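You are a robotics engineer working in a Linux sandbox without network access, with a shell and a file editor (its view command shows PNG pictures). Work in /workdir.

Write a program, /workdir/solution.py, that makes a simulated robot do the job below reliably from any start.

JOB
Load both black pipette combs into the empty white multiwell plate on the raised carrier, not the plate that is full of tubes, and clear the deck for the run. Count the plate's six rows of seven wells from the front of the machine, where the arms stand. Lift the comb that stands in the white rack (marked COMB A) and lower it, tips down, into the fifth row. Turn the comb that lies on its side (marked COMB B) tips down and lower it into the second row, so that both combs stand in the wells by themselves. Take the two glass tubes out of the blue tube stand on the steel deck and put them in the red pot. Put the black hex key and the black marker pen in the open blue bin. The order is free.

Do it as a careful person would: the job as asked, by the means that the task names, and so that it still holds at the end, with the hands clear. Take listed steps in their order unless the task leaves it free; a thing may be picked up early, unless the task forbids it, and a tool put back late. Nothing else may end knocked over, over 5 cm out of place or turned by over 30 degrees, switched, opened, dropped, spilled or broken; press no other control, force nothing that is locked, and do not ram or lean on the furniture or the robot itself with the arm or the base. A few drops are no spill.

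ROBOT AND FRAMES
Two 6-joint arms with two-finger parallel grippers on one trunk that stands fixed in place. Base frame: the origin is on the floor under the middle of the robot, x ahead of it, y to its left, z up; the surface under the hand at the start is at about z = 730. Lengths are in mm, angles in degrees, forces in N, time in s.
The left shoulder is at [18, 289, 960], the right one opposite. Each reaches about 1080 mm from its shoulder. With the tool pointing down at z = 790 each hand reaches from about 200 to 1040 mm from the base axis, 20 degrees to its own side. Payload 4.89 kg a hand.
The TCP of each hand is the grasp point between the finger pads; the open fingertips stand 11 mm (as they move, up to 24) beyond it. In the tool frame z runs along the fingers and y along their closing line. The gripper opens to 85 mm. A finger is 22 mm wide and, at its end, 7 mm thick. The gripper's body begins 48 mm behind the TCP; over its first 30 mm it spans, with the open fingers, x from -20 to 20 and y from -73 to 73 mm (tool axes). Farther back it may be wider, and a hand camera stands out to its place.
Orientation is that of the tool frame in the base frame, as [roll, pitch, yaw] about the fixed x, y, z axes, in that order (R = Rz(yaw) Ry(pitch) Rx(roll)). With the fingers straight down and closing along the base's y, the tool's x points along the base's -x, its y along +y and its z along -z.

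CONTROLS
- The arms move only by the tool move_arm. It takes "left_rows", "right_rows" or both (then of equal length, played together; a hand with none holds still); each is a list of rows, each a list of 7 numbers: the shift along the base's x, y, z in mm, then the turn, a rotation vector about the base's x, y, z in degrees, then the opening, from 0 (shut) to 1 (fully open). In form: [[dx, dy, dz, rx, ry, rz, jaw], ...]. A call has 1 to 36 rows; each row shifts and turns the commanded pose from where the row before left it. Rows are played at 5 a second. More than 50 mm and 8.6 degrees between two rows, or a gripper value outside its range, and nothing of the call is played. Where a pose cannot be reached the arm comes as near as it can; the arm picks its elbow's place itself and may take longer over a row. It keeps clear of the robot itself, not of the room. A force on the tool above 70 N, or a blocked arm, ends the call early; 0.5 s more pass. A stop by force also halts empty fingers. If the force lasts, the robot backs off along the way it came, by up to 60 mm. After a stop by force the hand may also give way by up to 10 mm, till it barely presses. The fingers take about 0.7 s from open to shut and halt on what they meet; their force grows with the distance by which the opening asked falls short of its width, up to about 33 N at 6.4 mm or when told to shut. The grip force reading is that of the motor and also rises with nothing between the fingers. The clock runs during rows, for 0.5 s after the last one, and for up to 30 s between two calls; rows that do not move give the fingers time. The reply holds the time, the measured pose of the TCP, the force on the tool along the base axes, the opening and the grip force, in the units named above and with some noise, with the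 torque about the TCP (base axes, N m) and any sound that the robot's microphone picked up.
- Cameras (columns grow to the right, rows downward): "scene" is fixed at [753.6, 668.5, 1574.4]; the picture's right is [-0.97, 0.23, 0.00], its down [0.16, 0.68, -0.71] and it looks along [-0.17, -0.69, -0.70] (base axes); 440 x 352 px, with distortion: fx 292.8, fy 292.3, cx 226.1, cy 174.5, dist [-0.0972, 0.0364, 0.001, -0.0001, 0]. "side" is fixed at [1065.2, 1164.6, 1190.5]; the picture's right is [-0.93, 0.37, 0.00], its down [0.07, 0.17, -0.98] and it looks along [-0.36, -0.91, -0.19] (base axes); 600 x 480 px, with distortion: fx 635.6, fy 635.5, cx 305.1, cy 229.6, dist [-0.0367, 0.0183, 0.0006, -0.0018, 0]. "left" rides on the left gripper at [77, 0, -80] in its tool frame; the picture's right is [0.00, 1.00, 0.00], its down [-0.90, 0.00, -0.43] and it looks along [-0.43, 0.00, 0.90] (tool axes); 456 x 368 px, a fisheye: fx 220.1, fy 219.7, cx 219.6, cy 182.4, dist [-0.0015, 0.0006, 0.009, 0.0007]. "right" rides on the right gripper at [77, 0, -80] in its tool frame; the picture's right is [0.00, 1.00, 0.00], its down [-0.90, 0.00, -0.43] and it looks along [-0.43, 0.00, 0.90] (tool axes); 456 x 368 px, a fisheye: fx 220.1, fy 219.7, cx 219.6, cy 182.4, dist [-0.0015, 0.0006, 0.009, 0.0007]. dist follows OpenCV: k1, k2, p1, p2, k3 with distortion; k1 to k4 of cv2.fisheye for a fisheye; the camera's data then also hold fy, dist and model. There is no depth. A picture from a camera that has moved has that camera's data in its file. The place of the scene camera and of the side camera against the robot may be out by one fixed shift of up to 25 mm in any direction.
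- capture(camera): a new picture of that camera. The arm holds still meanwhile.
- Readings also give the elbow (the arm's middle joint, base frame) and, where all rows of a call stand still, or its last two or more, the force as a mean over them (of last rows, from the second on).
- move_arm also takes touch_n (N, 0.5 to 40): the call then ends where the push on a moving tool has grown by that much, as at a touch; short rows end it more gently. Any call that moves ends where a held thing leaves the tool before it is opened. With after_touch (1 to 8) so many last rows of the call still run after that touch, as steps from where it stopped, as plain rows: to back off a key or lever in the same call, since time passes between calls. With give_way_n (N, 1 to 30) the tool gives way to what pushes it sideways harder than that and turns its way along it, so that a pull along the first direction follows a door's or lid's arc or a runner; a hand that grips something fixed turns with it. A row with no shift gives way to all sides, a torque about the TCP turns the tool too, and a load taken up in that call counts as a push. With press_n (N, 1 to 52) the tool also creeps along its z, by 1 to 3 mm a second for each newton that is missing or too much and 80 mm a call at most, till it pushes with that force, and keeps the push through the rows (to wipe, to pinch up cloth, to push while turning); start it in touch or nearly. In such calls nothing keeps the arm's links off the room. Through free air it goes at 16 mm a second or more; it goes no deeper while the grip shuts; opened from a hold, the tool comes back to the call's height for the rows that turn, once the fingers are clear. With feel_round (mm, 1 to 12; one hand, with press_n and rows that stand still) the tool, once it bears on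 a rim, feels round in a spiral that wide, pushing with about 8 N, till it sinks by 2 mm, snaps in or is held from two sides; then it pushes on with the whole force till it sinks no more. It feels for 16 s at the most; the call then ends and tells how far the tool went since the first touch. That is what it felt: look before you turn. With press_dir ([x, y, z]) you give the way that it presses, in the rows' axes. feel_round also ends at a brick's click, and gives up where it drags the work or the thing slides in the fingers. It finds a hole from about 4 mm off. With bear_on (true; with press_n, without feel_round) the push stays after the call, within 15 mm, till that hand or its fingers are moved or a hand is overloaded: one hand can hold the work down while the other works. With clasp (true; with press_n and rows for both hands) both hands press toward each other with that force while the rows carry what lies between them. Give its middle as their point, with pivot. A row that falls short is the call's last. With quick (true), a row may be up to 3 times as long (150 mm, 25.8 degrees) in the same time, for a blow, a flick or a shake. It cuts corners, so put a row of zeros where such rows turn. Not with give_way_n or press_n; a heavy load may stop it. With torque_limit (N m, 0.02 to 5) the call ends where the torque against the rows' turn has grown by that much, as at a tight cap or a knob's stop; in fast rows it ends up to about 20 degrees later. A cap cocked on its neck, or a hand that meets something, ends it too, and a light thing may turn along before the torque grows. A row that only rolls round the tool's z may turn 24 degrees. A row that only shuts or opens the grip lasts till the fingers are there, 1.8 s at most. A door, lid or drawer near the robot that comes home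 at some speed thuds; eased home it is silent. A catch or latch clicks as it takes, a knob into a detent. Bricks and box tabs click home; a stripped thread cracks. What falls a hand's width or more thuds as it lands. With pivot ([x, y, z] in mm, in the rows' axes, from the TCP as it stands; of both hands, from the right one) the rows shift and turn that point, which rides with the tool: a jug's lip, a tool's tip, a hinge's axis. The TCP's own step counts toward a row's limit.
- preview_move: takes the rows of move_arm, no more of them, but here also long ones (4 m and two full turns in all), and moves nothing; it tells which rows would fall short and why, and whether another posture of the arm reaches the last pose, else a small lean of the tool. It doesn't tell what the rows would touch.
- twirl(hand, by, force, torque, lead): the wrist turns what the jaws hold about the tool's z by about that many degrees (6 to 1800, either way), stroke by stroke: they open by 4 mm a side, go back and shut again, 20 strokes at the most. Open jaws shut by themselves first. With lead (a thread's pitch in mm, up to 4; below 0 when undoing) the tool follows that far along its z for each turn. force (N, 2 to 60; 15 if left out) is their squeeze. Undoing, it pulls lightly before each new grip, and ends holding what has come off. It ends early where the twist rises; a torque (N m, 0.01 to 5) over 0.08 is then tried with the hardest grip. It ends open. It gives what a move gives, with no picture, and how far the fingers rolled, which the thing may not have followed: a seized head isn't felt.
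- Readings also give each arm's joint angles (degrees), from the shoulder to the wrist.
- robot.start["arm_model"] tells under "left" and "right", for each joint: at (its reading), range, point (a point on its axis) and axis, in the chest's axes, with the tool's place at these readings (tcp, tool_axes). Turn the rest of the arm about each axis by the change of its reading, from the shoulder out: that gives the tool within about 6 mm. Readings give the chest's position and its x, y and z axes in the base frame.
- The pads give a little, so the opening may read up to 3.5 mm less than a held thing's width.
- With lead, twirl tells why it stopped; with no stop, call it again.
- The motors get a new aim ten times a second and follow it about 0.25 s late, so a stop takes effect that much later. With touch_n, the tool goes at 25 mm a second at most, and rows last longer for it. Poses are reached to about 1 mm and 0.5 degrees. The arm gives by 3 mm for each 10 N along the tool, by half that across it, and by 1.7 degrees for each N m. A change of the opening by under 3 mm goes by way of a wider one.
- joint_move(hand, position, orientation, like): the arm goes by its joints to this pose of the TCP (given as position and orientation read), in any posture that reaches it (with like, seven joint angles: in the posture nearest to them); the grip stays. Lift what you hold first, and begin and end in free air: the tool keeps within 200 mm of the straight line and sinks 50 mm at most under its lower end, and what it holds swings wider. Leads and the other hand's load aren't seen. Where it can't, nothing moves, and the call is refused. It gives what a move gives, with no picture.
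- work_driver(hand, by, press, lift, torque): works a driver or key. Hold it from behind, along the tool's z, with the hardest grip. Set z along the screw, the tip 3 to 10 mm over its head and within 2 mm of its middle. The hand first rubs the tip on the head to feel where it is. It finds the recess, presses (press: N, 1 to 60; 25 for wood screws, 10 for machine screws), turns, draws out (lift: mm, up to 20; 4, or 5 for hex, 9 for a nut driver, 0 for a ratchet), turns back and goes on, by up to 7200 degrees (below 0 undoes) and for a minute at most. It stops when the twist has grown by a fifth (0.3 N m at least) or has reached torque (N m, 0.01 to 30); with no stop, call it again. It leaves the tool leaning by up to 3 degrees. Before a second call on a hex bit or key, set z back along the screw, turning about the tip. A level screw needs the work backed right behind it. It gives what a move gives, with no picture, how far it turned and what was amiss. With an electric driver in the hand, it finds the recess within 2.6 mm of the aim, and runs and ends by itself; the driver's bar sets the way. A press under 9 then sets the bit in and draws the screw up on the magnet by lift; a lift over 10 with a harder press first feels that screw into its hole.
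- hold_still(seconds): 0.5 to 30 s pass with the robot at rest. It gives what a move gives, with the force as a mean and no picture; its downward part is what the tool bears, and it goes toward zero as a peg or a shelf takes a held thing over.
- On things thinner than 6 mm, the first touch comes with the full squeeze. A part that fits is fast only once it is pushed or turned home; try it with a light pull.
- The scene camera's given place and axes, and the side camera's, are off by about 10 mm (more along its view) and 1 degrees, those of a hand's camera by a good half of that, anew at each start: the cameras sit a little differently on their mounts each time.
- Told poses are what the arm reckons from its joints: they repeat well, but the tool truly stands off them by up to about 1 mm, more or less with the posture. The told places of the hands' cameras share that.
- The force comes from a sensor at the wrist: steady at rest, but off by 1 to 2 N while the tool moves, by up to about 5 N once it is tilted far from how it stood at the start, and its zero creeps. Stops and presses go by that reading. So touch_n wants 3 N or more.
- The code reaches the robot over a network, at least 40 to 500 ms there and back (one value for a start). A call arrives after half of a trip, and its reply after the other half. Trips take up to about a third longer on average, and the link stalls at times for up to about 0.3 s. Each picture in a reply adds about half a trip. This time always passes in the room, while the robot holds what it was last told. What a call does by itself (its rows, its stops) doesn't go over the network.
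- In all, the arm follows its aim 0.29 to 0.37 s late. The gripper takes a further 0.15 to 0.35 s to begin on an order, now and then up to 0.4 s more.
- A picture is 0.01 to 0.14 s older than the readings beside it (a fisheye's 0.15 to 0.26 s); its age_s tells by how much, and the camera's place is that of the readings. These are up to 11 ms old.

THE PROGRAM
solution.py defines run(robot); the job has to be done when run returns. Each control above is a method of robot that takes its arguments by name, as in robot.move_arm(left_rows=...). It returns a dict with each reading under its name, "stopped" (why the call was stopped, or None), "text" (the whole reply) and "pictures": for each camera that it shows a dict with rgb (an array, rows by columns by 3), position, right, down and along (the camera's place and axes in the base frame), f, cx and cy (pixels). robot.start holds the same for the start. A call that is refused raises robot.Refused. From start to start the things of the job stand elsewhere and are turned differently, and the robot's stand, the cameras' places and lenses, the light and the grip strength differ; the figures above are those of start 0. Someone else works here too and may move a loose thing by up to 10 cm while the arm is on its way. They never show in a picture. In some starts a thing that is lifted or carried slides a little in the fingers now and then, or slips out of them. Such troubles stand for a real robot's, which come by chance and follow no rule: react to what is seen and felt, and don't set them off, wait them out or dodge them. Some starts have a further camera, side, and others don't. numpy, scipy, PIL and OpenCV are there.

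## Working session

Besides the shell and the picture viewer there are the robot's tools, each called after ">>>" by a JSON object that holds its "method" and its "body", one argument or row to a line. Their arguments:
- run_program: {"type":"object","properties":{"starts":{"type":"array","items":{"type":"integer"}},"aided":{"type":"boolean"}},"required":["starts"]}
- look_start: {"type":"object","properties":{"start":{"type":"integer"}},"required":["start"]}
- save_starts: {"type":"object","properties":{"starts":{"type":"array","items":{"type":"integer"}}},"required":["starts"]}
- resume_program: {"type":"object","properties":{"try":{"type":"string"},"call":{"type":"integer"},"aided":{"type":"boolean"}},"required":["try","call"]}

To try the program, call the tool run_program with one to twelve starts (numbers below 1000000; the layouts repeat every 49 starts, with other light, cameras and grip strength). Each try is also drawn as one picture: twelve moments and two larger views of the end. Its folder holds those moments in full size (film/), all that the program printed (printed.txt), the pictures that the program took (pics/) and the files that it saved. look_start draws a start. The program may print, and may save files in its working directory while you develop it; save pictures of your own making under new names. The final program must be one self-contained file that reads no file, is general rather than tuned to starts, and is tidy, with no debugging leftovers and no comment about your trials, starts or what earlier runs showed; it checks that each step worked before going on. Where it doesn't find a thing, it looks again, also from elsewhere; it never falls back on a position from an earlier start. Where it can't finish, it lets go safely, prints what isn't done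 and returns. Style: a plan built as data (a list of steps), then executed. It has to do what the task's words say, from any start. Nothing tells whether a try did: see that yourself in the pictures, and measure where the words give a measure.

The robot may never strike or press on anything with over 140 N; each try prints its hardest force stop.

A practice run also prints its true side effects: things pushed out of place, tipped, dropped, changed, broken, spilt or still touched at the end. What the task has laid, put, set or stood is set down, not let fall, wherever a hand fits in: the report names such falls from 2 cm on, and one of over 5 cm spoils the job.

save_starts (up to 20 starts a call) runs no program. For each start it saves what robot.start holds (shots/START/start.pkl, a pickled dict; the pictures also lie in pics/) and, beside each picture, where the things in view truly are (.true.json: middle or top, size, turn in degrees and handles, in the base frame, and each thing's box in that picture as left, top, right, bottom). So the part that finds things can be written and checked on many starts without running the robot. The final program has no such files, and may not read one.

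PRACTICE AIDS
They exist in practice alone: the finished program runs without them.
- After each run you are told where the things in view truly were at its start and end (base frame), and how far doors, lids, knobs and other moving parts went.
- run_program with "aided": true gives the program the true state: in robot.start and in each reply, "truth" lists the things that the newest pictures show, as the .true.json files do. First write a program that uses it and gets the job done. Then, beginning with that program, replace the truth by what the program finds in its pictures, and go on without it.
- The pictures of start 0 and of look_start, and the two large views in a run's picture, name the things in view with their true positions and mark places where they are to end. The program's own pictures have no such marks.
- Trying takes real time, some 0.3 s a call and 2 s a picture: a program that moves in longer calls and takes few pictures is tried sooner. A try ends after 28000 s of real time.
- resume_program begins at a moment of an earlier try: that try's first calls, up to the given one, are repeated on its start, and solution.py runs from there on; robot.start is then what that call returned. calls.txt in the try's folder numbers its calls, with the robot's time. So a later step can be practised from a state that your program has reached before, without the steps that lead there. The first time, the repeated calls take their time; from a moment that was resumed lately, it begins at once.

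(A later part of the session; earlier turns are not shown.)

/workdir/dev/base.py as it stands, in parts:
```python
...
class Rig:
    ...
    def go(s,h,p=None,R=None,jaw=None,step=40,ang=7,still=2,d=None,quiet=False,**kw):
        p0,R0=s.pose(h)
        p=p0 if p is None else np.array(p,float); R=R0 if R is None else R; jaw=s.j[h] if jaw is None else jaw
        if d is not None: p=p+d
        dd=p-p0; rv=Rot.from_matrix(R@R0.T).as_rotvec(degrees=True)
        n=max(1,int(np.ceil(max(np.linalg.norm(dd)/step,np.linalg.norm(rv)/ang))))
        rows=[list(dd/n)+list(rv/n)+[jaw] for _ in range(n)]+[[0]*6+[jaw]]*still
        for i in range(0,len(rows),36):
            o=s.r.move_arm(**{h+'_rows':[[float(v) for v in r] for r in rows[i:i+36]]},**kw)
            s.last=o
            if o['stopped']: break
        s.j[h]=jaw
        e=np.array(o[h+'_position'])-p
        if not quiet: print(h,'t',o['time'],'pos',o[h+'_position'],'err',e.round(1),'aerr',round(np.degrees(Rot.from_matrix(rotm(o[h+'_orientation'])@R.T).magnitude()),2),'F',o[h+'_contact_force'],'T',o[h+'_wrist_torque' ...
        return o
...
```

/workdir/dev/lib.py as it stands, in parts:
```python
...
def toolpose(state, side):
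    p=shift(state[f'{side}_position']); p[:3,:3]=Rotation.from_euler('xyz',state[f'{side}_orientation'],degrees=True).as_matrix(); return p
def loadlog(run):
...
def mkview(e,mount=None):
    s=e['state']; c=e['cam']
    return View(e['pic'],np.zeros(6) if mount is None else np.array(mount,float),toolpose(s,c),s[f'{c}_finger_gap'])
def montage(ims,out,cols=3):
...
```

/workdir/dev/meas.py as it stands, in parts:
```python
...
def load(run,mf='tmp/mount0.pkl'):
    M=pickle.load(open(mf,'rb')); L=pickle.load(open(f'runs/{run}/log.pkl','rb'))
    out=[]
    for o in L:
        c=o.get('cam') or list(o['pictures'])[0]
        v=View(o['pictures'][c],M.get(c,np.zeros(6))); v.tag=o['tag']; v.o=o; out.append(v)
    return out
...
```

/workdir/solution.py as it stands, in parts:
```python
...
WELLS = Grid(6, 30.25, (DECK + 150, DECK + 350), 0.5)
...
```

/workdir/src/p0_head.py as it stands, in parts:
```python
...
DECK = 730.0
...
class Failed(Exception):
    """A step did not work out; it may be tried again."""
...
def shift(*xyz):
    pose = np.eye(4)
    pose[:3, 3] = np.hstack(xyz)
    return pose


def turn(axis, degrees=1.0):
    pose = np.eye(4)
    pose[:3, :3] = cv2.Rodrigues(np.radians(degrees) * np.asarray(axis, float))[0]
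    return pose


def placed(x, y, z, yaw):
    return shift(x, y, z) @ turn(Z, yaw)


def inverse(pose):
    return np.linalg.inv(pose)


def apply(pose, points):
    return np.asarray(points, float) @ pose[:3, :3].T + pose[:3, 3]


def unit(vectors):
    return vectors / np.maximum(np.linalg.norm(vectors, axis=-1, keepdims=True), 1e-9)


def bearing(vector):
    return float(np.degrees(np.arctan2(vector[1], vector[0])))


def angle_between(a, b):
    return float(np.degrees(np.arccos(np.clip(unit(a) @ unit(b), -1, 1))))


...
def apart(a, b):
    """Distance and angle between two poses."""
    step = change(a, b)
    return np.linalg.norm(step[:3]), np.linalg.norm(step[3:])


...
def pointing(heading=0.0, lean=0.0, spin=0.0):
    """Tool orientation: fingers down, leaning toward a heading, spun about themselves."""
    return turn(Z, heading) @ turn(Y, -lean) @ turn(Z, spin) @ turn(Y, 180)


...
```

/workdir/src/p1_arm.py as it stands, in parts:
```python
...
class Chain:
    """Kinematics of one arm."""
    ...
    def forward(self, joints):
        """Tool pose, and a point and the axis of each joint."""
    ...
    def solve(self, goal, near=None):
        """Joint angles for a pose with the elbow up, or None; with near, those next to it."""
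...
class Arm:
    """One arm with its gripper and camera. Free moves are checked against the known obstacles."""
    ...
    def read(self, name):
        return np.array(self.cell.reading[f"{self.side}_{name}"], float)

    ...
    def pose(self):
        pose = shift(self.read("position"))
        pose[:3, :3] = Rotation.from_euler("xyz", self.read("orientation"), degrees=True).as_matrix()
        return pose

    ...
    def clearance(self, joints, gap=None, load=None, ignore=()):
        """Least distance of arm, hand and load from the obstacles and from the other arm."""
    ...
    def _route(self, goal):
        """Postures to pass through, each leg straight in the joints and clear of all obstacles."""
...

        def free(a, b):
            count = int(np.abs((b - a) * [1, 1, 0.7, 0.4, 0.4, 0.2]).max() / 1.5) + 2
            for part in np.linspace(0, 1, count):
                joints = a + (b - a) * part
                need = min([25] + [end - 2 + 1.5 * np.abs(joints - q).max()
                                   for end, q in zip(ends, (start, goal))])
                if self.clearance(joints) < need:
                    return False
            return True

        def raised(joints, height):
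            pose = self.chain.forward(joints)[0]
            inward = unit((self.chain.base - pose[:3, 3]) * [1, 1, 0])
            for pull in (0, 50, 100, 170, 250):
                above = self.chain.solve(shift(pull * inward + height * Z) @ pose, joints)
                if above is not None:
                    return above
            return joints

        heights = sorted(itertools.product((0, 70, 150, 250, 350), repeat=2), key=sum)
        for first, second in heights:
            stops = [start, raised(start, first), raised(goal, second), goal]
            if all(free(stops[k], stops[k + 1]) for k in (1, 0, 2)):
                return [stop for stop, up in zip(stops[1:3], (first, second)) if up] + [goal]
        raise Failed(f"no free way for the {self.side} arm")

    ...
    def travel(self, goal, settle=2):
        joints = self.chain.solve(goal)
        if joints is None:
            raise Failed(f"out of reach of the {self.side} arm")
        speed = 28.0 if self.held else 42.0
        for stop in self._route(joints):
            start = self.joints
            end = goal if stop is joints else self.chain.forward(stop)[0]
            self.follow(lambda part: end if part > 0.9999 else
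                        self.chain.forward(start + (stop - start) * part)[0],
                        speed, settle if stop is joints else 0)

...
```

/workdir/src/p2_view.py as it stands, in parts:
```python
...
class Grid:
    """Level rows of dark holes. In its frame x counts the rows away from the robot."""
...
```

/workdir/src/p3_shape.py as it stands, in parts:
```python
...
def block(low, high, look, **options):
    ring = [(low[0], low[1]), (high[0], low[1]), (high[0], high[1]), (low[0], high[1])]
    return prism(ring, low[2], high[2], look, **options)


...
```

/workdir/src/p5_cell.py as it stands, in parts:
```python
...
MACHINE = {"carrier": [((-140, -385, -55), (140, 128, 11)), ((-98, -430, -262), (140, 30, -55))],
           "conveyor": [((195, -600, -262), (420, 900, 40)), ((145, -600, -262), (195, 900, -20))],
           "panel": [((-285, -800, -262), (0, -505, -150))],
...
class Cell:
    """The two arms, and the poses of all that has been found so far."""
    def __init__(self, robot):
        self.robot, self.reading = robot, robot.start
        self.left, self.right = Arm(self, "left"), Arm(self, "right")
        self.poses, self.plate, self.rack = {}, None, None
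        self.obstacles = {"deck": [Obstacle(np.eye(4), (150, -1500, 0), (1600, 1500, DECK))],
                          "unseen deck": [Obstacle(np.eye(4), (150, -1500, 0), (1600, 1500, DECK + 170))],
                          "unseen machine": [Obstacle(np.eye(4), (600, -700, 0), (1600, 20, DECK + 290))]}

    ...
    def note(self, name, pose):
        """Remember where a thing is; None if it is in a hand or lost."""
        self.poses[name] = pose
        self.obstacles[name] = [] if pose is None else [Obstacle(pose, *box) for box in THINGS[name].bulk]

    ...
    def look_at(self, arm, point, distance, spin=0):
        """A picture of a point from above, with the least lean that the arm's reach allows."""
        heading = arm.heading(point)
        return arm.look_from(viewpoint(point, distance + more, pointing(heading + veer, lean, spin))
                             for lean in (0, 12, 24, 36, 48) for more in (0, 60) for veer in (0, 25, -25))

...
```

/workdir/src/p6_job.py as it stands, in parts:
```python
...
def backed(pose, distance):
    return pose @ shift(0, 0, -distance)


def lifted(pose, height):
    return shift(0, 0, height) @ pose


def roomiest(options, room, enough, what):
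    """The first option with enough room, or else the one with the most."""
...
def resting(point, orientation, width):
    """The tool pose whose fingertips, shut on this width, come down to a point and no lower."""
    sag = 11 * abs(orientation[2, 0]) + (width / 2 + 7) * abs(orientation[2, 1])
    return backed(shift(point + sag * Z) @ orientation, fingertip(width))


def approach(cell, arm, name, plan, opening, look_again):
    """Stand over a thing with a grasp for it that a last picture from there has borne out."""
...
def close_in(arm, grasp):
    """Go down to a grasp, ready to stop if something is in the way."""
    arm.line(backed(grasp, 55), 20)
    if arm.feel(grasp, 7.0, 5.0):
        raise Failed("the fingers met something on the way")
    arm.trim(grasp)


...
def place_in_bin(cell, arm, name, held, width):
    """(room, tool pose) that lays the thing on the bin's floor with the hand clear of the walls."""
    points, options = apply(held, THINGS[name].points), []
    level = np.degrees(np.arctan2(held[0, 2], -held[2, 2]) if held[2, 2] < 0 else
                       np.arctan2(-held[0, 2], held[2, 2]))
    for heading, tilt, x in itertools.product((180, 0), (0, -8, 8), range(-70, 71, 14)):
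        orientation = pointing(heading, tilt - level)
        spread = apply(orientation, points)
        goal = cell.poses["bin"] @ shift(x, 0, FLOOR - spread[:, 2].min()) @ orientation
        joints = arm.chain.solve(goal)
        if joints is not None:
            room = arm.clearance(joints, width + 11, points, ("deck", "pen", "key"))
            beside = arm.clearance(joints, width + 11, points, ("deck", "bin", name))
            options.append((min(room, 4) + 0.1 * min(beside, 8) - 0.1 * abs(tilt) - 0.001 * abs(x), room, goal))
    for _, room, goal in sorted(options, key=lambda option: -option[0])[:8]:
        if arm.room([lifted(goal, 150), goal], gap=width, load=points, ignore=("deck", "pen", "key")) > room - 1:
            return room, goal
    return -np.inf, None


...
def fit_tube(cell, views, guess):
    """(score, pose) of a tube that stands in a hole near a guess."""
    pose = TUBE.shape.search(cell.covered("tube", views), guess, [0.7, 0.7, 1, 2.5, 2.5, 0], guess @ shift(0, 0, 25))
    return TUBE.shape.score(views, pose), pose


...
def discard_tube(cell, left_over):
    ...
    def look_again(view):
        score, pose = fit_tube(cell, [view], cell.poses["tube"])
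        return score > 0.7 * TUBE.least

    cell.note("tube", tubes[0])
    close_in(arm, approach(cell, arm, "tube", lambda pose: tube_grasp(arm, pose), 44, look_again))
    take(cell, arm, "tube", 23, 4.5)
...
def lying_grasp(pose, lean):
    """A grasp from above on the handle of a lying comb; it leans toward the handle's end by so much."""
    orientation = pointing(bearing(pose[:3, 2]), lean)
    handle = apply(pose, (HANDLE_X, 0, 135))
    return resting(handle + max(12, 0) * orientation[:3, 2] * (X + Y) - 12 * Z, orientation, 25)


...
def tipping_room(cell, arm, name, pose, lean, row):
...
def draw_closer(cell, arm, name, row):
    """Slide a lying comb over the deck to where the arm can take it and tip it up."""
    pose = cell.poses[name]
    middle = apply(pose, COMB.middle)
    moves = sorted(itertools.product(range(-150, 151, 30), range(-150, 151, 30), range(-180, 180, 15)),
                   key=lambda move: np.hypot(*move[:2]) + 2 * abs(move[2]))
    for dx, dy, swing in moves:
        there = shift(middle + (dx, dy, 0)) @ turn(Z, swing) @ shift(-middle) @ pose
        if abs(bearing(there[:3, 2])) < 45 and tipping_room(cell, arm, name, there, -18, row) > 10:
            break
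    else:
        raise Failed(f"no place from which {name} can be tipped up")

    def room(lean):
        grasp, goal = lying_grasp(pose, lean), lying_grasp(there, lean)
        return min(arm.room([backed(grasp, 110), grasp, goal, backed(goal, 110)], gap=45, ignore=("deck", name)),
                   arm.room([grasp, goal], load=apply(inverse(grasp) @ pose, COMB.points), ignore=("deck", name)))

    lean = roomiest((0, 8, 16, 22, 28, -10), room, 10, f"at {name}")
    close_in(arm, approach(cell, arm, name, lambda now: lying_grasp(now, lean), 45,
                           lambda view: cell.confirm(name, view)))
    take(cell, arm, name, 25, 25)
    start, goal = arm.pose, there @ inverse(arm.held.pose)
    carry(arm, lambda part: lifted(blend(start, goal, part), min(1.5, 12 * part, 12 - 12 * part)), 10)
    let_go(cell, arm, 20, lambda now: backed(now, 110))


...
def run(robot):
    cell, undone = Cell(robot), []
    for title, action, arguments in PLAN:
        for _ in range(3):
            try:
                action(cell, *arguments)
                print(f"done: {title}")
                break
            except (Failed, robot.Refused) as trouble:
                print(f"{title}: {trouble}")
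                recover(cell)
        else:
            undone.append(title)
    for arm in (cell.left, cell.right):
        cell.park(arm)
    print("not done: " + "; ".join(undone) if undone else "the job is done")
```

```bash
cd /workdir; python3 - <<'EOF'
s=open('src/p6_job.py').read()
s=s.replace('''    handle = apply(pose, (HANDLE_X, 0, 135))
    return resting(handle + max(12, 0) * orientation[:3, 2] * (X + Y) - 12 * Z, orientation, 25)
''','''    tips = apply(pose, (HANDLE_X, 0, 134)) + 12 * orientation[:3, 2]
    return resting(np.r_[tips[:2], max(tips[2] - 2, DECK + 2.5)], orientation, 25)
''')
s=s.replace('''    level = np.degrees(np.arctan2(held[0, 2], -held[2, 2]) if held[2, 2] < 0 else
                       np.arctan2(-held[0, 2], held[2, 2]))
''','''    lean = np.degrees(np.arctan(held[0, 2] / held[2, 2]))          # of the tool, when the thing is level
''').replace("pointing(heading, tilt - level)","pointing(heading, lean + tilt)")
s=s.replace('''        score, pose = fit_tube(cell, [view], cell.poses["tube"])
        return score > 0.7 * TUBE.least
''','''        score, pose = fit_tube(cell, [view], cell.poses["tube"])
        if score > TUBE.least:
            cell.note("tube", pose)
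        return score > 0.7 * TUBE.least
''')
open('src/p6_job.py','w').write(s)
EOF
cat > dev/truth.py <<'EOF'
def true_poses(T):
    """poses in my frames from a list of true things"""
    W={'tubes':[],'combs':[]}
    for t in T:
        n=t['name']; c=np.array(t.get('centre',t.get('top')),float); yaw=t.get('yaw',0)
        if n=='left plate fifth row': W['plate']=placed(c[0]-45.4,c[1],991.4,yaw+90)
        if n=='reject pot': W['pot']=placed(c[0],c[1],730,0)
        if n=='parts bin': W['bin']=placed(c[0],c[1],730,yaw-90)
        if n=='marker pen': W['pen']=placed(c[0],c[1],c[2]-9,yaw)
        if n=='hex key': W['key']=placed(c[0],c[1],c[2]-2.3,yaw)@shift(0,-15.5,0)
        if n=='glass tube' and c[2]<880: W['tubes'].append(shift(c[0],c[1],741))
        if n=='pipette comb':
            h=np.array(t['handles'][0],float)
            if t['tilt']>60: W['combs'].append(shift(c)@turn(Z,yaw+90)@turn(Y,90)@shift(-10,0,-80.5))
            else: W['combs'].append(shift(c)@turn(Z,yaw+90)@turn(Y,t['tilt'])@shift(-10,0,-80.5))
    return W
EOF
cat > dev/mock.py <<'EOF'
from lib import *
import lib, json
exec(open('/workdir/dev/truth.py').read())
class Mock:
    class Refused(Exception): pass
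    def __init__(s,st):
        s.start=st; s.r={k:v for k,v in st.items()}; s.ch={k:Chain(st,k) for k in('left','right')}; s.block={'left':0,'right':0}; s.t=0; s.n=0; s.pics=0
    def move_arm(s,left_rows=None,right_rows=None,**k):
        side='left' if left_rows else 'right'; rows=left_rows or right_rows; ch=s.ch[side]
        r=dict(s.r); q=np.array(r[side+'_joint angles'],float); P=toolpose(r,side)
        for row in rows:
            if np.linalg.norm(row[:3])>50 or np.linalg.norm(row[3:6])>8.6: raise s.Refused(str(row))
            Q=turn(row[3:6])@P; Q[:3,3]=P[:3,3]+row[:3]; P=Q
            j=ch.solve(P,q[ch.used])
            if j is None: print('   MOCK unreachable',side,P[:3,3]); break
            q[ch.used]=j; s.t+=.2
        s.t+=.8; s.n+=1
        P=ch.forward(q[ch.used])[0]
        r[side+'_position']=P[:3,3]; r[side+'_orientation']=Rotation.from_matrix(P[:3,:3]).as_euler('xyz',degrees=True); r[side+'_joint angles']=q
        r[side+'_finger_gap']=max(rows[-1][6]*85,s.block[side]); r['stopped']=None; s.r=r; return r
def one(n,edit=None):
    st=pickle.load(open(f'shots/{n}/start.pkl','rb')); T={}
    for f in glob.glob(f'shots/{n}/pics/*.true.json'):
        d=json.load(open(f)); d=d if isinstance(d,list) else d.get('things',d)
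        for t in d: T[(t['name'],tuple(t.get('centre',t.get('top'))))]=t
    W=true_poses(T.values())
    if 'plate' not in W or any(k not in W for k in('pot','bin','pen','key')): print(n,'incomplete',list(W)); return
    off=shift(W['plate'][:3,3]-[880.6,-183,991.4])
    W['rack']=off@placed(702,340,774,0); W['stand']=off@placed(650,-310,730,0)
    W['comb A']=off@shift(632.6,340,735.8)@turn(Y,5.3); W['comb B']=off@shift(915,91,751)@turn(Z,8)@turn(Y,90)@shift(-10,0,-80.5)
    W['tubes']=[W['stand']@shift(0,0,11),W['stand']@shift(0,72,11)]
    if edit: edit(W)
    m=Mock(st); notes=[]
    class V: covers=[]
    def look(a): m.pics+=1; return V()
    Arm.look=look
    Grid.find=lambda g,v:W['plate' if g is WELLS else 'rack']
    def cal(g,vs): notes.append(f'cal{len(vs)}'); return W['plate' if g is WELLS else 'rack'],np.zeros(6)
    Grid.calibrate=cal
    def spot(c,name,v): c.note(name,W[name]); return True
    Cell.spot=Cell.confirm=spot
    Cell.standing=lambda c,name,v,g:(1,W[name])
    lib.fit_tube=lambda c,v,g:max([(float(apart(g,t)[0]<9),t) for t in W['tubes']]+[(0,g)],key=lambda x:x[0])
    lib.lies_in_bin=lambda c,a,nm:c.look_at(a,apply(c.poses['bin'],(0,0,5)),300) is not None
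    lib.measure_held_comb=lambda a:None
    def tk(c,a,name,w,sq):
        m.block[a.side]=w-.5
        notes.append(f"{name}:lean{angle_between(a.pose[:3,2],-Z):.0f},room{a.clearance(a.joints,ignore=('deck',name)):.0f}")
        if name=='tube': W['tubes']=[t for t in W['tubes'] if apart(t,c.poses['tube'])[0]>5]
        TK(c,a,name,w,sq)
    def lg(c,a,sp,away):
        nm=a.held.name; W[nm]=a.pose@a.held.pose; m.block[a.side]=0
        notes.append(f">{a.clearance(a.joints,load=np.zeros((0,3)),ignore=('deck',)):.0f}")
        LG(c,a,sp,away)
    def feel(a,goal,force=4,speed=4):
        FE(a,lifted(goal,6) if force in(3.5,5.0) else lifted(goal,4) if force==3 else goal,force,speed); return force<6
    Arm.feel=feel
    lib.take,lib.let_go=tk,lg
    out=[]; lib.print=lambda *a:out.append(' '.join(map(str,a)))
    t=time.time(); lib.run(m)
    print(n,W['plate'][:2,3].round(),f'{m.t:.0f}s {m.n}c {m.pics}p cpu{time.time()-t:.0f}',' '.join(notes),[o for o in out if not o.startswith('done') and o!='the job is done'],flush=True)
TK,LG,FE=lib.take,lib.let_go,Arm.feel
if __name__=='__main__':
    for n in sys.argv[1:]: one(int(n))
EOF
timeout 550 python3 dev/mock.py 0 1 2 3
```

```text
Traceback (most recent call last):
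  File "/workdir/dev/mock.py", line 64, in <module>
    for n in sys.argv[1:]: one(int(n))
                           ~~~^^^^^^^^
  File "/workdir/dev/mock.py", line 60, in one
    t=time.time(); lib.run(m)
                   ~~~~~~~^^^
  File "/workdir/src/p6_job.py", line 474, in run
    cell.park(arm)
    ~~~~~~~~~^^^^^
  File "/workdir/src/p5_cell.py", line 62, in park
    arm.travel(goal, settle=0)
    ~~~~~~~~~~^^^^^^^^^^^^^^^^
  File "/workdir/src/p1_arm.py", line 263, in travel
    for stop in self._route(joints):
                ~~~~~~~~~~~^^^^^^^^
  File "/workdir/src/p1_arm.py", line 203, in _route
    raise Failed(f"no free way for the {self.side} arm")
lib.Failed: no free way for the left arm
```

```bash
cd /workdir; python3 - <<'EOF'
s=open('dev/mock.py').read()
s=s.replace("    t=time.time(); lib.run(m)\n","    t=time.time()\n    try: lib.run(m)\n    except Failed as e: out.append('CRASH '+str(e))\n")
open('dev/mock.py','w').write(s)
EOF
timeout 550 python3 dev/mock.py 0 1 2
```

```text
0 [ 881. -183.] 0s 0c 0p cpu20  ['find the empty plate: no free way for the left arm', 'find the empty plate: no free way for the left arm', 'find the empty plate: no free way for the left arm', 'find the rack: no free way for the right arm', 'find the rack: no free way for the right arm', 'find the rack: no free way for the right arm', 'survey the deck: no free way for the left arm', 'survey the deck: no free way for the left arm', 'survey the deck: no free way for the left arm', 'first tube into the pot: no free way for the left arm', 'first tube into the pot: no free way for the left arm', 'first tube into the pot: no free way for the left arm', 'second tube into the pot: no free way for the left arm', 'second tube into the pot: no free way for the left arm', 'second tube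 into the pot: no free way for the left arm', 'hex key into the bin: no free way for the left arm', 'hex key into the bin: no free way for the left arm', 'hex key into the bin: no free way for the left arm', 'marker pen into the bin: no free way for the left arm', 'marker pen into the bin: no free way for the left arm', 'marker pen into the bin: no free way for the left arm', 'comb A into the fifth row: no free way for the right arm', 'comb A into the fifth row: no free way for the right arm', 'comb A into the fifth row: no free way for the right arm', 'comb B into the second row: no free way for the right arm', 'comb B into the second row: no free way for the right arm', 'comb B into the second row: no free way for the right arm', 'CRASH no free way for the left arm']
1 [ 831. -183.] 0s 0c 0p cpu24  ['find the empty plate: no free way for the left arm', 'find the empty plate: no free way for the left arm', 'find the empty plate: no free way for the left arm', 'find the rack: no free way for the right arm', 'find the rack: no free way for the right arm', 'find the rack: no free way for the right arm', 'survey the deck: no free way for the left arm', 'survey the deck: no free way for the left arm', 'survey the deck: no free way for the left arm', 'first tube into the pot: no free way for the left arm', 'first tube into the pot: no free way for the left arm', 'first tube into the pot: no free way for the left arm', 'second tube into the pot: no free way for the left arm', 'second tube into the pot: no free way for the left arm', 'second tube into the pot: no free way for the left arm', 'hex key into the bin: no free way for the left arm', 'hex key into the bin: no free way for the left arm', 'hex key into the bin: no free way for the left arm', 'marker pen into the bin: no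 free way for the left arm', 'marker pen into the bin: no free way for the left arm', 'marker pen into the bin: no free way for the left arm', 'comb A into the fifth row: no free way for the right arm', 'comb A into the fifth row: no free way for the right arm', 'comb A into the fifth row: no free way for the right arm', 'comb B into the second row: no free way for the right arm', 'comb B into the second row: no free way for the right arm', 'comb B into the second row: no free way for the right arm', 'CRASH no free way for the left arm']
2 [ 781. -183.] 0s 0c 0p cpu23  ['find the empty plate: no free way for the left arm', 'find the empty plate: no free way for the left arm', 'find the empty plate: no free way for the left arm', 'find the rack: no free way for the right arm', 'find the rack: no free way for the right arm', 'find the rack: no free way for the right arm', 'survey the deck: no free way for the left arm', 'survey the deck: no free way for the left arm', 'survey the deck: no free way for the left arm', 'first tube into the pot: no free way for the left arm', 'first tube into the pot: no free way for the left arm', 'first tube into the pot: no free way for the left arm', 'second tube into the pot: no free way for the left arm', 'second tube into the pot: no free way for the left arm', 'second tube into the pot: no free way for the left arm', 'hex key into the bin: no free way for the left arm', 'hex key into the bin: no free way for the left arm', 'hex key into the bin: no free way for the left arm', 'marker pen into the bin: no free way for the left arm', 'marker pen into the bin: no free way for the left arm', 'marker pen into the bin: no free way for the left arm', 'comb A into the fifth row: no free way for the right arm', 'comb A into the fifth row: no free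 way for the right arm', 'comb A into the fifth row: no free way for the right arm', 'comb B into the second row: no free way for the right arm', 'comb B into the second row: no free way for the right arm', 'comb B into the second row: no free way for the right arm', 'CRASH no free way for the left arm']
```

```bash
cd /workdir; sed -i 's/"unseen deck": \[Obstacle(np.eye(4), (150,/"unseen deck": [Obstacle(np.eye(4), (280,/' src/p5_cell.py; sed -i "s/\[o for o in out if not o.startswith('done') and o!='the job is done'\]/list(dict.fromkeys(o for o in out if not o.startswith(('done','not done')) and o!='the job is done'))[:4]/" dev/mock.py; timeout 550 python3 dev/mock.py 0 1 2
```

```text
0 [ 881. -183.] 325s 105c 45p cpu18 cal8 cal8 tube:lean0,room19 >7 tube:lean0,room19 >7 key:lean10,room18 >6 pen:lean0,room19 >3 comb A:lean40,room49 >84 ['comb B into the second row: no room for the hand at comb B']
1 [ 831. -183.] 395s 126c 47p cpu8 cal8 cal8 tube:lean0,room19 >7 tube:lean0,room19 >7 key:lean0,room26 >8 pen:lean0,room32 >5 comb A:lean40,room40 >84 comb B:lean16,room12 >76 comb B:lean18,room52 >24 []
2 [ 781. -183.] 364s 116c 46p cpu14 cal8 cal8 tube:lean0,room19 >7 tube:lean0,room19 >7 key:lean0,room52 >8 comb A:lean40,room55 >84 comb B:lean16,room12 >94 comb B:lean18,room52 >24 ['marker pen into the bin: no free way for the right arm']
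```

```bash
cd /workdir; cat > dev/m2.py <<'EOF'
from mock import *
import traceback
def why(a,q,**k):
    c=a.cell; full=c.obstacles; out={}
    for n in full:
        if full[n]: out[n]=round(a.clearance(q,ignore=[m for m in full if m!=n],**k))
    return {n:v for n,v in out.items() if v<30}
R0=Arm._route
def route(a,goal):
    try: return R0(a,goal)
    except Failed:
        print('route',a.pose[:3,3],a.joints,why(a,a.joints),'->',a.chain.forward(goal)[0][:3,3],goal,why(a,goal)); raise
Arm._route=route
D0=lib.draw_closer
def dc(c,a,name,row):
    p=c.poses[name]
    for lean in(8,16,22,28):
        g=lying_grasp(p,lean)
        print(lean,[None if (q:=a.chain.solve(x)) is None else why(a,q,gap=45) for x in(g,backed(g,110))])
    D0(c,a,name,row)
lib.draw_closer=dc
for n in sys.argv[1:]: one(int(n))
EOF
python3 dev/m2.py 0 2 | cut -c1-400 | uniq
```

```text
8 [None, None]
16 [{'deck': 5, 'conveyor': 12, 'comb B': 2}, {}]
22 [{'deck': 5, 'conveyor': 24, 'comb B': 1}, {}]
28 [{'deck': 4, 'comb B': 1}, {}]
8 [None, None]
16 [{'deck': 5, 'conveyor': 12, 'comb B': 2}, {}]
22 [{'deck': 5, 'conveyor': 24, 'comb B': 1}, {}]
28 [{'deck': 4, 'comb B': 1}, {}]
8 [None, None]
16 [{'deck': 5, 'conveyor': 12, 'comb B': 2}, {}]
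22 [{'deck': 5, 'conveyor': 24, 'comb B': 1}, {}]
28 [{'deck': 4, 'comb B': 1}, {}]
0 [ 881. -183.] 325s 105c 45p cpu17 cal8 cal8 tube:lean0,room19 >7 tube:lean0,room19 >7 key:lean10,room18 >6 pen:lean0,room19 >3 comb A:lean40,room49 >84 ['comb B into the second row: no room for the hand at comb B']
route [576.53 -43.95 988.73] [ 23.95  21.14  87.54 108.68  90.   -12.11] {'carrier': 26} -> [564.44 -29.41 866.96] [ 29.09  28.12  99.09 131.63  98.98  63.74] {'carrier': 22}
route [576.53 -43.95 988.73] [ 23.95  21.14  87.54 108.68  90.   -12.11] {'carrier': 21} -> [564.44 -29.41 866.96] [ 29.09  28.12  99.09 131.63  98.98  63.74] {'carrier': 22}
route [575.61 -41.89 988.75] [ 24.16  21.2   87.45 108.65  90.    13.1 ] {} -> [564.44 -29.41 866.96] [ 29.09  28.12  99.09 131.63  98.98  63.74] {'carrier': 22}
8 [{'deck': 5, 'conveyor': -4, 'comb B': 3}, {'conveyor': 11}]
16 [{'deck': 5, 'conveyor': 12, 'comb B': 2}, {}]
22 [{'deck': 5, 'conveyor': 24, 'comb B': 1}, {}]
28 [{'deck': 5, 'comb B': 1}, {}]
2 [ 781. -183.] 364s 116c 46p cpu14 cal8 cal8 tube:lean0,room19 >7 tube:lean0,room19 >7 key:lean0,room52 >8 comb A:lean40,room55 >84 comb B:lean16,room12 >94 comb B:lean18,room52 >24 ['marker pen into the bin: no free way for the right arm']
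```

```bash
cd /workdir; python3 - <<'EOF'
s=open('src/p5_cell.py').read()
s=s.replace('''"conveyor": [((195, -600, -262), (420, 900, 40)), ((145, -600, -262), (195, 900, -20))],''',
'''"conveyor": [((195, -600, -262), (420, 900, 40)), ((145, -600, -262), (195, 130, -20)),
                        ((145, 505, -262), (195, 900, -20))],''')
open('src/p5_cell.py','w').write(s)
s=open('src/p1_arm.py').read()
s=s.replace("def free(a, b):","def free(a, b, margin):").replace("need = min([25] +","need = min([margin] +").replace('''                                   for end, q in zip(ends''','''                                       for end, q in zip(ends''')
s=s.replace('''        for first, second in heights:
''','''        for margin, (first, second) in itertools.product((25, 10), heights):
''').replace("free(stops[k], stops[k + 1])","free(stops[k], stops[k + 1], margin)")
open('src/p1_arm.py','w').write(s)
s=open('src/p6_job.py').read()
a=s.index("    pose = cell.poses[name]\n    middle = apply(pose, COMB.middle)"); b=s.index("    close_in(arm, approach(cell, arm, name, lambda now: lying_grasp(now, lean)")
s=s[:a]+'''    pose, free = cell.poses[name], dict(gap=45, ignore=("deck", name))
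    lean = roomiest((0, 8, 16, 22, 28, -10), lambda lean: arm.room(
        [backed(lying_grasp(pose, lean), 110), lying_grasp(pose, lean)], **free), 15, f"at {name}")
    grasp, middle = lying_grasp(pose, lean), apply(pose, COMB.middle)
    load = apply(inverse(grasp) @ pose, COMB.points)

    def room(there):
        if abs(bearing(there[:3, 2])) > 45 or tipping_room(cell, arm, name, there, -18, row) < 10:
            return 0.0
        goal = lying_grasp(there, lean)
        return min(arm.room([grasp, goal], load=load, **free), arm.room([goal, backed(goal, 110)], **free))

    moves = sorted(itertools.product(range(-150, 151, 25), range(-150, 151, 25), range(-180, 180, 15)),
                   key=lambda move: np.hypot(*move[:2]) + 3 * abs(move[2]))
    there = roomiest((shift(middle + (dx, dy, 0)) @ turn(Z, swing) @ shift(-middle) @ pose
                      for dx, dy, swing in moves), room, 8, f"to slide {name}")
'''+s[b:]
open('src/p6_job.py','w').write(s)
s=open('dev/mock.py').read()
s=s.replace('''        LG(c,a,sp,away)''','''        if nm=='comb B': notes.append(str((apply(W[nm],COMB.middle)-off[:3,3])[:2].round()))
        LG(c,a,sp,away)''')
open('dev/mock.py','w').write(s)
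EOF
(timeout 570 python3 dev/mock.py $(seq 0 24) > tmp/mockA.txt 2>&1 &  timeout 570 python3 dev/mock.py $(seq 25 48) > tmp/mockB.txt 2>&1; wait); cat tmp/mockA.txt tmp/mockB.txt | sed 's/lean//g; s/room//g; s/cal8 cal8//; s/tube:0,19 >7 tube:0,19 >7//; s/comb //g' | cut -c1-260
```

```text
0 [ 881. -183.] 384s 125c 47p cpu14   key:10,18 >6 pen:0,19 >3 A:40,49 >84 B:16,62 >69 [765.  91.] B:18,84 >24 [ 845. -183.] []
1 [ 831. -183.] 395s 126c 47p cpu9   key:0,26 >8 pen:0,32 >5 A:40,40 >84 B:8,46 >99 [790.  91.] B:18,99 >24 [ 845. -183.] []
2 [ 781. -183.] 399s 127c 47p cpu8   key:0,52 >8 pen:10,43 >5 A:40,55 >84 B:0,30 >103 [840.  91.] B:18,49 >24 [ 845. -183.] []
3 [ 881. -233.] 334s 106c 45p cpu43   key:0,12 >8 pen:0,107 >5 A:40,42 >84 ['B into the second row: no  for the hand to slide B']
4 [ 881. -183.] 394s 125c 47p cpu12   key:0,64 >8 pen:0,59 >5 A:40,16 >84 B:16,62 >82 [765.  91.] B:18,84 >24 [ 845. -183.] []
5 [ 881. -183.] 386s 125c 47p cpu12   key:0,58 >8 pen:0,116 >5 A:40,16 >84 B:16,62 >76 [765.  91.] B:18,84 >24 [ 845. -183.] []
6 [ 781. -133.] 390s 126c 47p cpu7   key:18,42 >4 pen:0,31 >5 A:40,28 >84 B:0,30 >80 [865. 116.] B:18,24 >24 [ 845. -183.] []
7 [ 781. -183.] 350s 113c 46p cpu15   pen:0,72 >6 A:40,56 >84 B:0,30 >103 [840.  91.] B:18,50 >24 [ 845. -183.] ['hex key into the bin: no free way for the right arm']
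8 [ 831. -233.] 400s 131c 47p cpu12   key:26,29 >8 pen:0,58 >5 A:40,61 >84 B:8,46 >97 [815. 116.] B:18,84 >24 [ 845. -183.] []
9 [ 831. -133.] 390s 124c 47p cpu9   key:26,15 >8 pen:0,104 >5 A:40,71 >84 B:0,30 >119 [815. 116.] B:18,75 >24 [ 845. -183.] []
10 [ 881. -133.] 390s 126c 47p cpu12   key:34,49 >7 pen:0,17 >5 A:40,40 >84 B:8,46 >74 [765. 116.] B:18,86 >24 [ 845. -183.] []
11 [ 831. -183.] 354s 113c 46p cpu14   pen:0,62 >6 A:40,21 >84 B:8,46 >99 [790.  91.] B:18,99 >24 [ 845. -183.] ['hex key into the bin: no free way for the right arm']
12 [ 831. -133.] 383s 124c 47p cpu7   key:0,84 >8 pen:0,92 >5 A:40,19 >84 B:0,30 >119 [815. 116.] B:18,74 >24 [ 845. -183.] []
13 [ 781. -183.] 400s 127c 47p cpu8   key:18,36 >8 pen:0,32 >5 A:40,51 >84 B:0,30 >103 [840.  91.] B:18,50 >24 [ 845. -183.] []
14 [ 881. -183.] 399s 128c 47p cpu21   key:34,9 >17 pen:0,39 >6 A:40,26 >84 B:16,62 >82 [765.  91.] B:18,84 >24 [ 845. -183.] ['hex key into the bin: no free way for the right arm']
15 [ 831. -133.] 390s 125c 47p cpu7   key:0,53 >8 pen:0,41 >5 A:40,35 >84 B:0,30 >119 [815. 116.] B:18,75 >24 [ 845. -183.] []
16 [ 831. -183.] 397s 126c 47p cpu16   key:26,11 >8 pen:26,10 >6 A:40,23 >84 B:8,46 >99 [790.  91.] B:18,100 >24 [ 845. -183.] []
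17 [ 881. -183.] 400s 125c 47p cpu12   key:0,49 >8 pen:0,86 >5 A:40,27 >84 B:16,62 >81 [765.  91.] B:18,84 >24 [ 845. -183.] []
18 [ 831. -183.] 387s 125c 47p cpu13   key:0,9 >8 pen:0,11 >5 A:40,55 >84 B:8,46 >99 [790.  91.] B:18,100 >24 [ 845. -183.] []
19 [ 781. -183.] 397s 127c 47p cpu8   key:0,52 >8 pen:0,42 >5 A:40,80 >84 B:0,30 >103 [840.  91.] B:18,49 >24 [ 845. -183.] []
20 [ 831. -233.] 406s 132c 47p cpu11   key:26,28 >8 pen:0,12 >5 A:40,81 >84 B:8,46 >97 [815. 116.] B:18,84 >24 [ 845. -183.] []
21 [ 831. -183.] 383s 125c 47p cpu6   key:0,44 >8 pen:0,22 >5 A:40,17 >84 B:8,46 >99 [790.  91.] B:18,99 >24 [ 845. -183.] []
22 [ 881. -133.] 391s 125c 47p cpu8   key:0,38 >8 pen:0,155 >5 A:40,50 >84 B:8,46 >74 [765. 116.] B:18,86 >24 [ 845. -183.] []
23 [ 881. -183.] 406s 126c 47p cpu10   key:0,60 >8 pen:0,97 >5 A:40,25 >84 B:16,62 >73 [765.  91.] B:18,84 >24 [ 845. -183.] []
24 [ 781. -133.] 379s 125c 47p cpu5   key:0,33 >8 pen:0,39 >5 A:40,57 >84 B:0,30 >80 [865. 116.] B:18,24 >24 [ 845. -183.] []
25 [ 831. -233.] 360s 117c 46p cpu17   pen:0,53 >6 A:40,15 >84 B:8,46 >97 [815. 116.] B:18,84 >24 [ 845. -183.] ['hex key into the bin: no free way for the right arm']
26 [ 831. -183.] 398s 126c 47p cpu9   key:0,40 >8 pen:0,19 >5 A:40,61 >84 B:8,46 >99 [790.  91.] B:18,100 >24 [ 845. -183.] []
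27 [ 881. -233.] 335s 107c 45p cpu43   key:0,61 >8 pen:0,116 >5 A:40,48 >84 ['B into the second row: no  for the hand to slide B']
28 [ 831. -233.] 402s 129c 47p cpu10   key:0,49 >8 pen:0,19 >5 A:40,15 >84 B:8,46 >97 [815. 116.] B:18,84 >24 [ 845. -183.] []
29 [ 831. -183.] 389s 125c 47p cpu8   key:0,12 >8 pen:0,83 >5 A:40,17 >84 B:8,46 >99 [790.  91.] B:18,99 >24 [ 845. -183.] []
30 [ 781. -233.] 395s 129c 47p cpu7   key:0,37 >8 pen:0,65 >5 A:40,17 >84 B:0,30 >105 [840. 141.] B:18,50 >24 [ 845. -183.] []
31 [ 831. -133.] 393s 126c 47p cpu7   key:0,54 >8 pen:0,64 >5 A:40,35 >84 B:0,30 >119 [815. 116.] B:18,74 >24 [ 845. -183.] []
32 [ 881. -183.] 398s 125c 47p cpu12   key:0,83 >8 pen:0,55 >5 A:40,51 >84 B:16,62 >77 [765.  91.] B:18,84 >24 [ 845. -183.] []
33 [ 781. -183.] 379s 124c 47p cpu6   key:0,76 >8 pen:0,40 >5 A:40,15 >84 B:0,30 >103 [840.  91.] B:18,49 >24 [ 845. -183.] []
34 [ 881. -183.] 395s 125c 47p cpu12   key:0,17 >8 pen:0,63 >5 A:40,18 >84 B:16,62 >82 [765.  91.] B:18,84 >24 [ 845. -183.] []
35 [ 831. -133.] 356s 113c 46p cpu19   pen:0,98 >6 A:40,39 >84 B:0,30 >119 [815. 116.] B:18,75 >24 [ 845. -183.] ['hex key into the bin: no free way for the right arm']
36 [ 831. -183.] 384s 126c 47p cpu11   key:10,11 >8 pen:0,35 >5 A:40,17 >84 B:8,46 >99 [790.  91.] B:18,100 >24 [ 845. -183.] []
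37 [ 831. -133.] 390s 125c 47p cpu8   key:0,16 >8 pen:0,76 >5 A:40,19 >84 B:0,30 >119 [815. 116.] B:18,74 >24 [ 845. -183.] []
38 [ 881. -183.] 402s 126c 47p cpu13   key:18,21 >4 pen:0,67 >5 A:40,41 >84 B:16,62 >69 [765.  91.] B:18,84 >24 [ 845. -183.] []
39 [ 781. -233.] 386s 126c 47p cpu8   key:10,47 >8 pen:10,19 >5 A:40,83 >84 B:0,30 >105 [840. 141.] B:18,49 >24 [ 845. -183.] []
40 [ 831. -233.] 399s 128c 47p cpu9   key:0,85 >8 pen:0,15 >5 A:40,20 >84 B:8,46 >97 [815. 116.] B:18,84 >24 [ 845. -183.] []
41 [ 781. -183.] 389s 126c 47p cpu7   key:10,60 >8 pen:0,57 >5 A:40,33 >84 B:0,30 >104 [840.  91.] B:18,50 >24 [ 845. -183.] []
42 [ 881. -183.] 391s 125c 47p cpu11   key:0,36 >8 pen:0,33 >5 A:40,37 >84 B:16,62 >82 [765.  91.] B:18,84 >24 [ 845. -183.] []
43 [ 831. -133.] 379s 125c 47p cpu8   key:26,11 >8 pen:10,16 >5 A:40,63 >84 B:0,30 >119 [815. 116.] B:18,75 >24 [ 845. -183.] []
44 [ 831. -183.] 392s 126c 47p cpu10   key:34,22 >7 pen:0,19 >6 A:40,54 >84 B:8,46 >99 [790.  91.] B:18,99 >24 [ 845. -183.] []
45 [ 831. -133.] 391s 125c 47p cpu7   key:0,22 >8 pen:0,41 >5 A:40,30 >84 B:0,30 >119 [815. 116.] B:18,74 >24 [ 845. -183.] []
46 [ 881. -183.] 361s 115c 46p cpu15   key:18,8 >3 A:40,21 >84 B:16,62 >82 [765.  91.] B:18,84 >24 [ 845. -183.] ['marker pen into the bin: no  for the hand at the pen']
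47 [ 881. -183.] 384s 124c 47p cpu11   key:0,61 >8 pen:0,31 >5 A:40,17 >84 B:16,62 >82 [765.  91.] B:18,84 >24 [ 845. -183.] []
48 [ 831. -233.] 407s 130c 47p cpu9   key:26,43 >8 pen:0,85 >5 A:40,39 >84 B:8,46 >97 [815. 116.] B:18,84 >24 [ 845. -183.] []
```

```bash
cd /workdir; python3 - <<'EOF'
s=open('src/p1_arm.py').read()
a=s.index("        def raised(joints, height):"); b=s.index('        raise Failed(f"no free way')
s=s[:a]+'''        def raised(joints, height, pull):
            pose = self.chain.forward(joints)[0]
            inward = unit((self.chain.base - pose[:3, 3]) * [1, 1, 0])
            for more in (0, 50, 100, 170, 250):
                above = self.chain.solve(shift((pull + more) * inward + height * Z) @ pose, joints)
                if above is not None:
                    return above
            return joints

        detours = ((70, 0), (30, 70), (150, 0), (120, 120), (250, 30), (250, 160), (350, 60))
        outs, ins = ([joints] + [raised(joints, *detour) for detour in detours] for joints in (start, goal))
        for margin in (25, 10):
            firsts = [k for k, stop in enumerate(outs) if free(start, stop, margin)]
            lasts = [k for k, stop in enumerate(ins) if free(stop, goal, margin)]
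            for first, last in sorted(itertools.product(firsts, lasts), key=sum):
                if free(outs[first], ins[last], margin):
                    return [outs[first]] * (first > 0) + [ins[last]] * (last > 0) + [goal]
'''+s[b:]
s=s.replace('''        for stop in self._route(joints):
            start = self.joints
            end = goal if stop is joints else self.chain.forward(stop)[0]
''','''        route = self._route(joints)
        for count, stop in enumerate(route, 1):
            start, last = self.joints, count == len(route)
            end = goal if last else self.chain.forward(stop)[0]
''').replace("speed, settle if stop is joints else 0)","speed, settle * last)")
open('src/p1_arm.py','w').write(s)
s=open('src/p6_job.py').read()
s=s.replace("np.hypot(*move[:2]) + 3 * abs(move[2])","np.hypot(1.3 * move[0], move[1]) + abs(move[2])").replace("abs(bearing(there[:3, 2])) > 45 or","abs(bearing(there[:3, 2])) > 75 or")
open('src/p6_job.py','w').write(s)
s=open('dev/mock.py').read()
s=s.replace("notes.append(str((apply(W[nm],COMB.middle)-off[:3,3])[:2].round()))","notes.append(str((apply(W[nm],COMB.middle)-off[:3,3])[:2].round())+f'{bearing(W[nm][:3,2]):.0f}')")
s=s.replace("' '.join(notes),","' '.join(notes).replace('lean','').replace('room','').replace('cal8 cal8','').replace('tube:0,19 >7 ','').replace('comb ',''),")
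s=s.replace("    if edit: edit(W)\n","    if edit: edit(W)\n    if os.environ.get('W'): print({k:(W[k][:2,3].round(),round(bearing(W[k][:3,0]))) for k in('pen','key','bin','pot','stand')})\n")
open('dev/mock.py','w').write(s)
EOF
(python3 dev/mock.py 3 0 7 11 > tmp/mockA.txt 2>&1 &  python3 dev/mock.py 14 25 35 6 > tmp/mockB.txt 2>&1; wait); cat tmp/mockA.txt tmp/mockB.txt; W=1 python3 dev/mock.py 46
```

```text
3 [ 881. -233.] 334s 106c 45p cpu72  key:0,12 >8 pen:0,107 >5 A:40,42 >84 ['comb B into the second row: no room for the hand to slide comb B']
0 [ 881. -183.] 385s 125c 47p cpu29  key:10,18 >6 pen:0,19 >3 A:40,49 >84 B:16,62 >69 [815. 141.]38 B:18,85 >24 [ 845. -183.]-17 []
7 [ 781. -183.] 355s 114c 46p cpu25  pen:0,72 >6 A:40,56 >84 B:0,30 >75 [890. 116.]38 B:18,28 >24 [ 845. -183.]-10 ['hex key into the bin: no free way for the right arm']
11 [ 831. -183.] 388s 126c 47p cpu22  key:0,34 >8 pen:0,62 >5 A:40,21 >84 B:8,46 >113 [865. 141.]38 B:18,53 >24 [ 845. -183.]-12 []
14 [ 881. -183.] 407s 128c 47p cpu29  key:34,9 >8 pen:0,39 >5 A:40,26 >84 B:16,62 >69 [815. 141.]38 B:18,85 >24 [ 845. -183.]-17 []
25 [ 831. -233.] 396s 130c 47p cpu25  key:10,19 >8 pen:0,53 >5 A:40,15 >84 B:8,46 >107 [840.  91.]38 B:18,78 >24 [ 845. -183.]-19 []
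35 [ 831. -133.] 357s 112c 46p cpu29  pen:0,98 >6 A:40,39 >84 B:0,30 >100 [865. 116.]38 B:18,53 >24 [ 845. -183.]-9 ['hex key into the bin: no free way for the right arm']
6 [ 781. -133.] 390s 126c 47p cpu23  key:18,42 >4 pen:0,31 >5 A:40,28 >84 B:0,30 >80 [865. 116.]8 B:18,24 >24 [ 845. -183.]-8 []
{'pen': (array([437.,  13.]), 14), 'key': (array([ 707., -153.]), -98), 'bin': (array([452., 178.]), -89), 'pot': (array([ 489., -547.]), 0), 'stand': (array([ 650., -310.]), 0)}
46 [ 881. -183.] 363s 116c 46p cpu29  key:18,8 >3 A:40,21 >84 B:16,62 >69 [815. 141.]38 B:18,85 >24 [ 845. -183.]-17 ['marker pen into the bin: no room for the hand at the pen']
```

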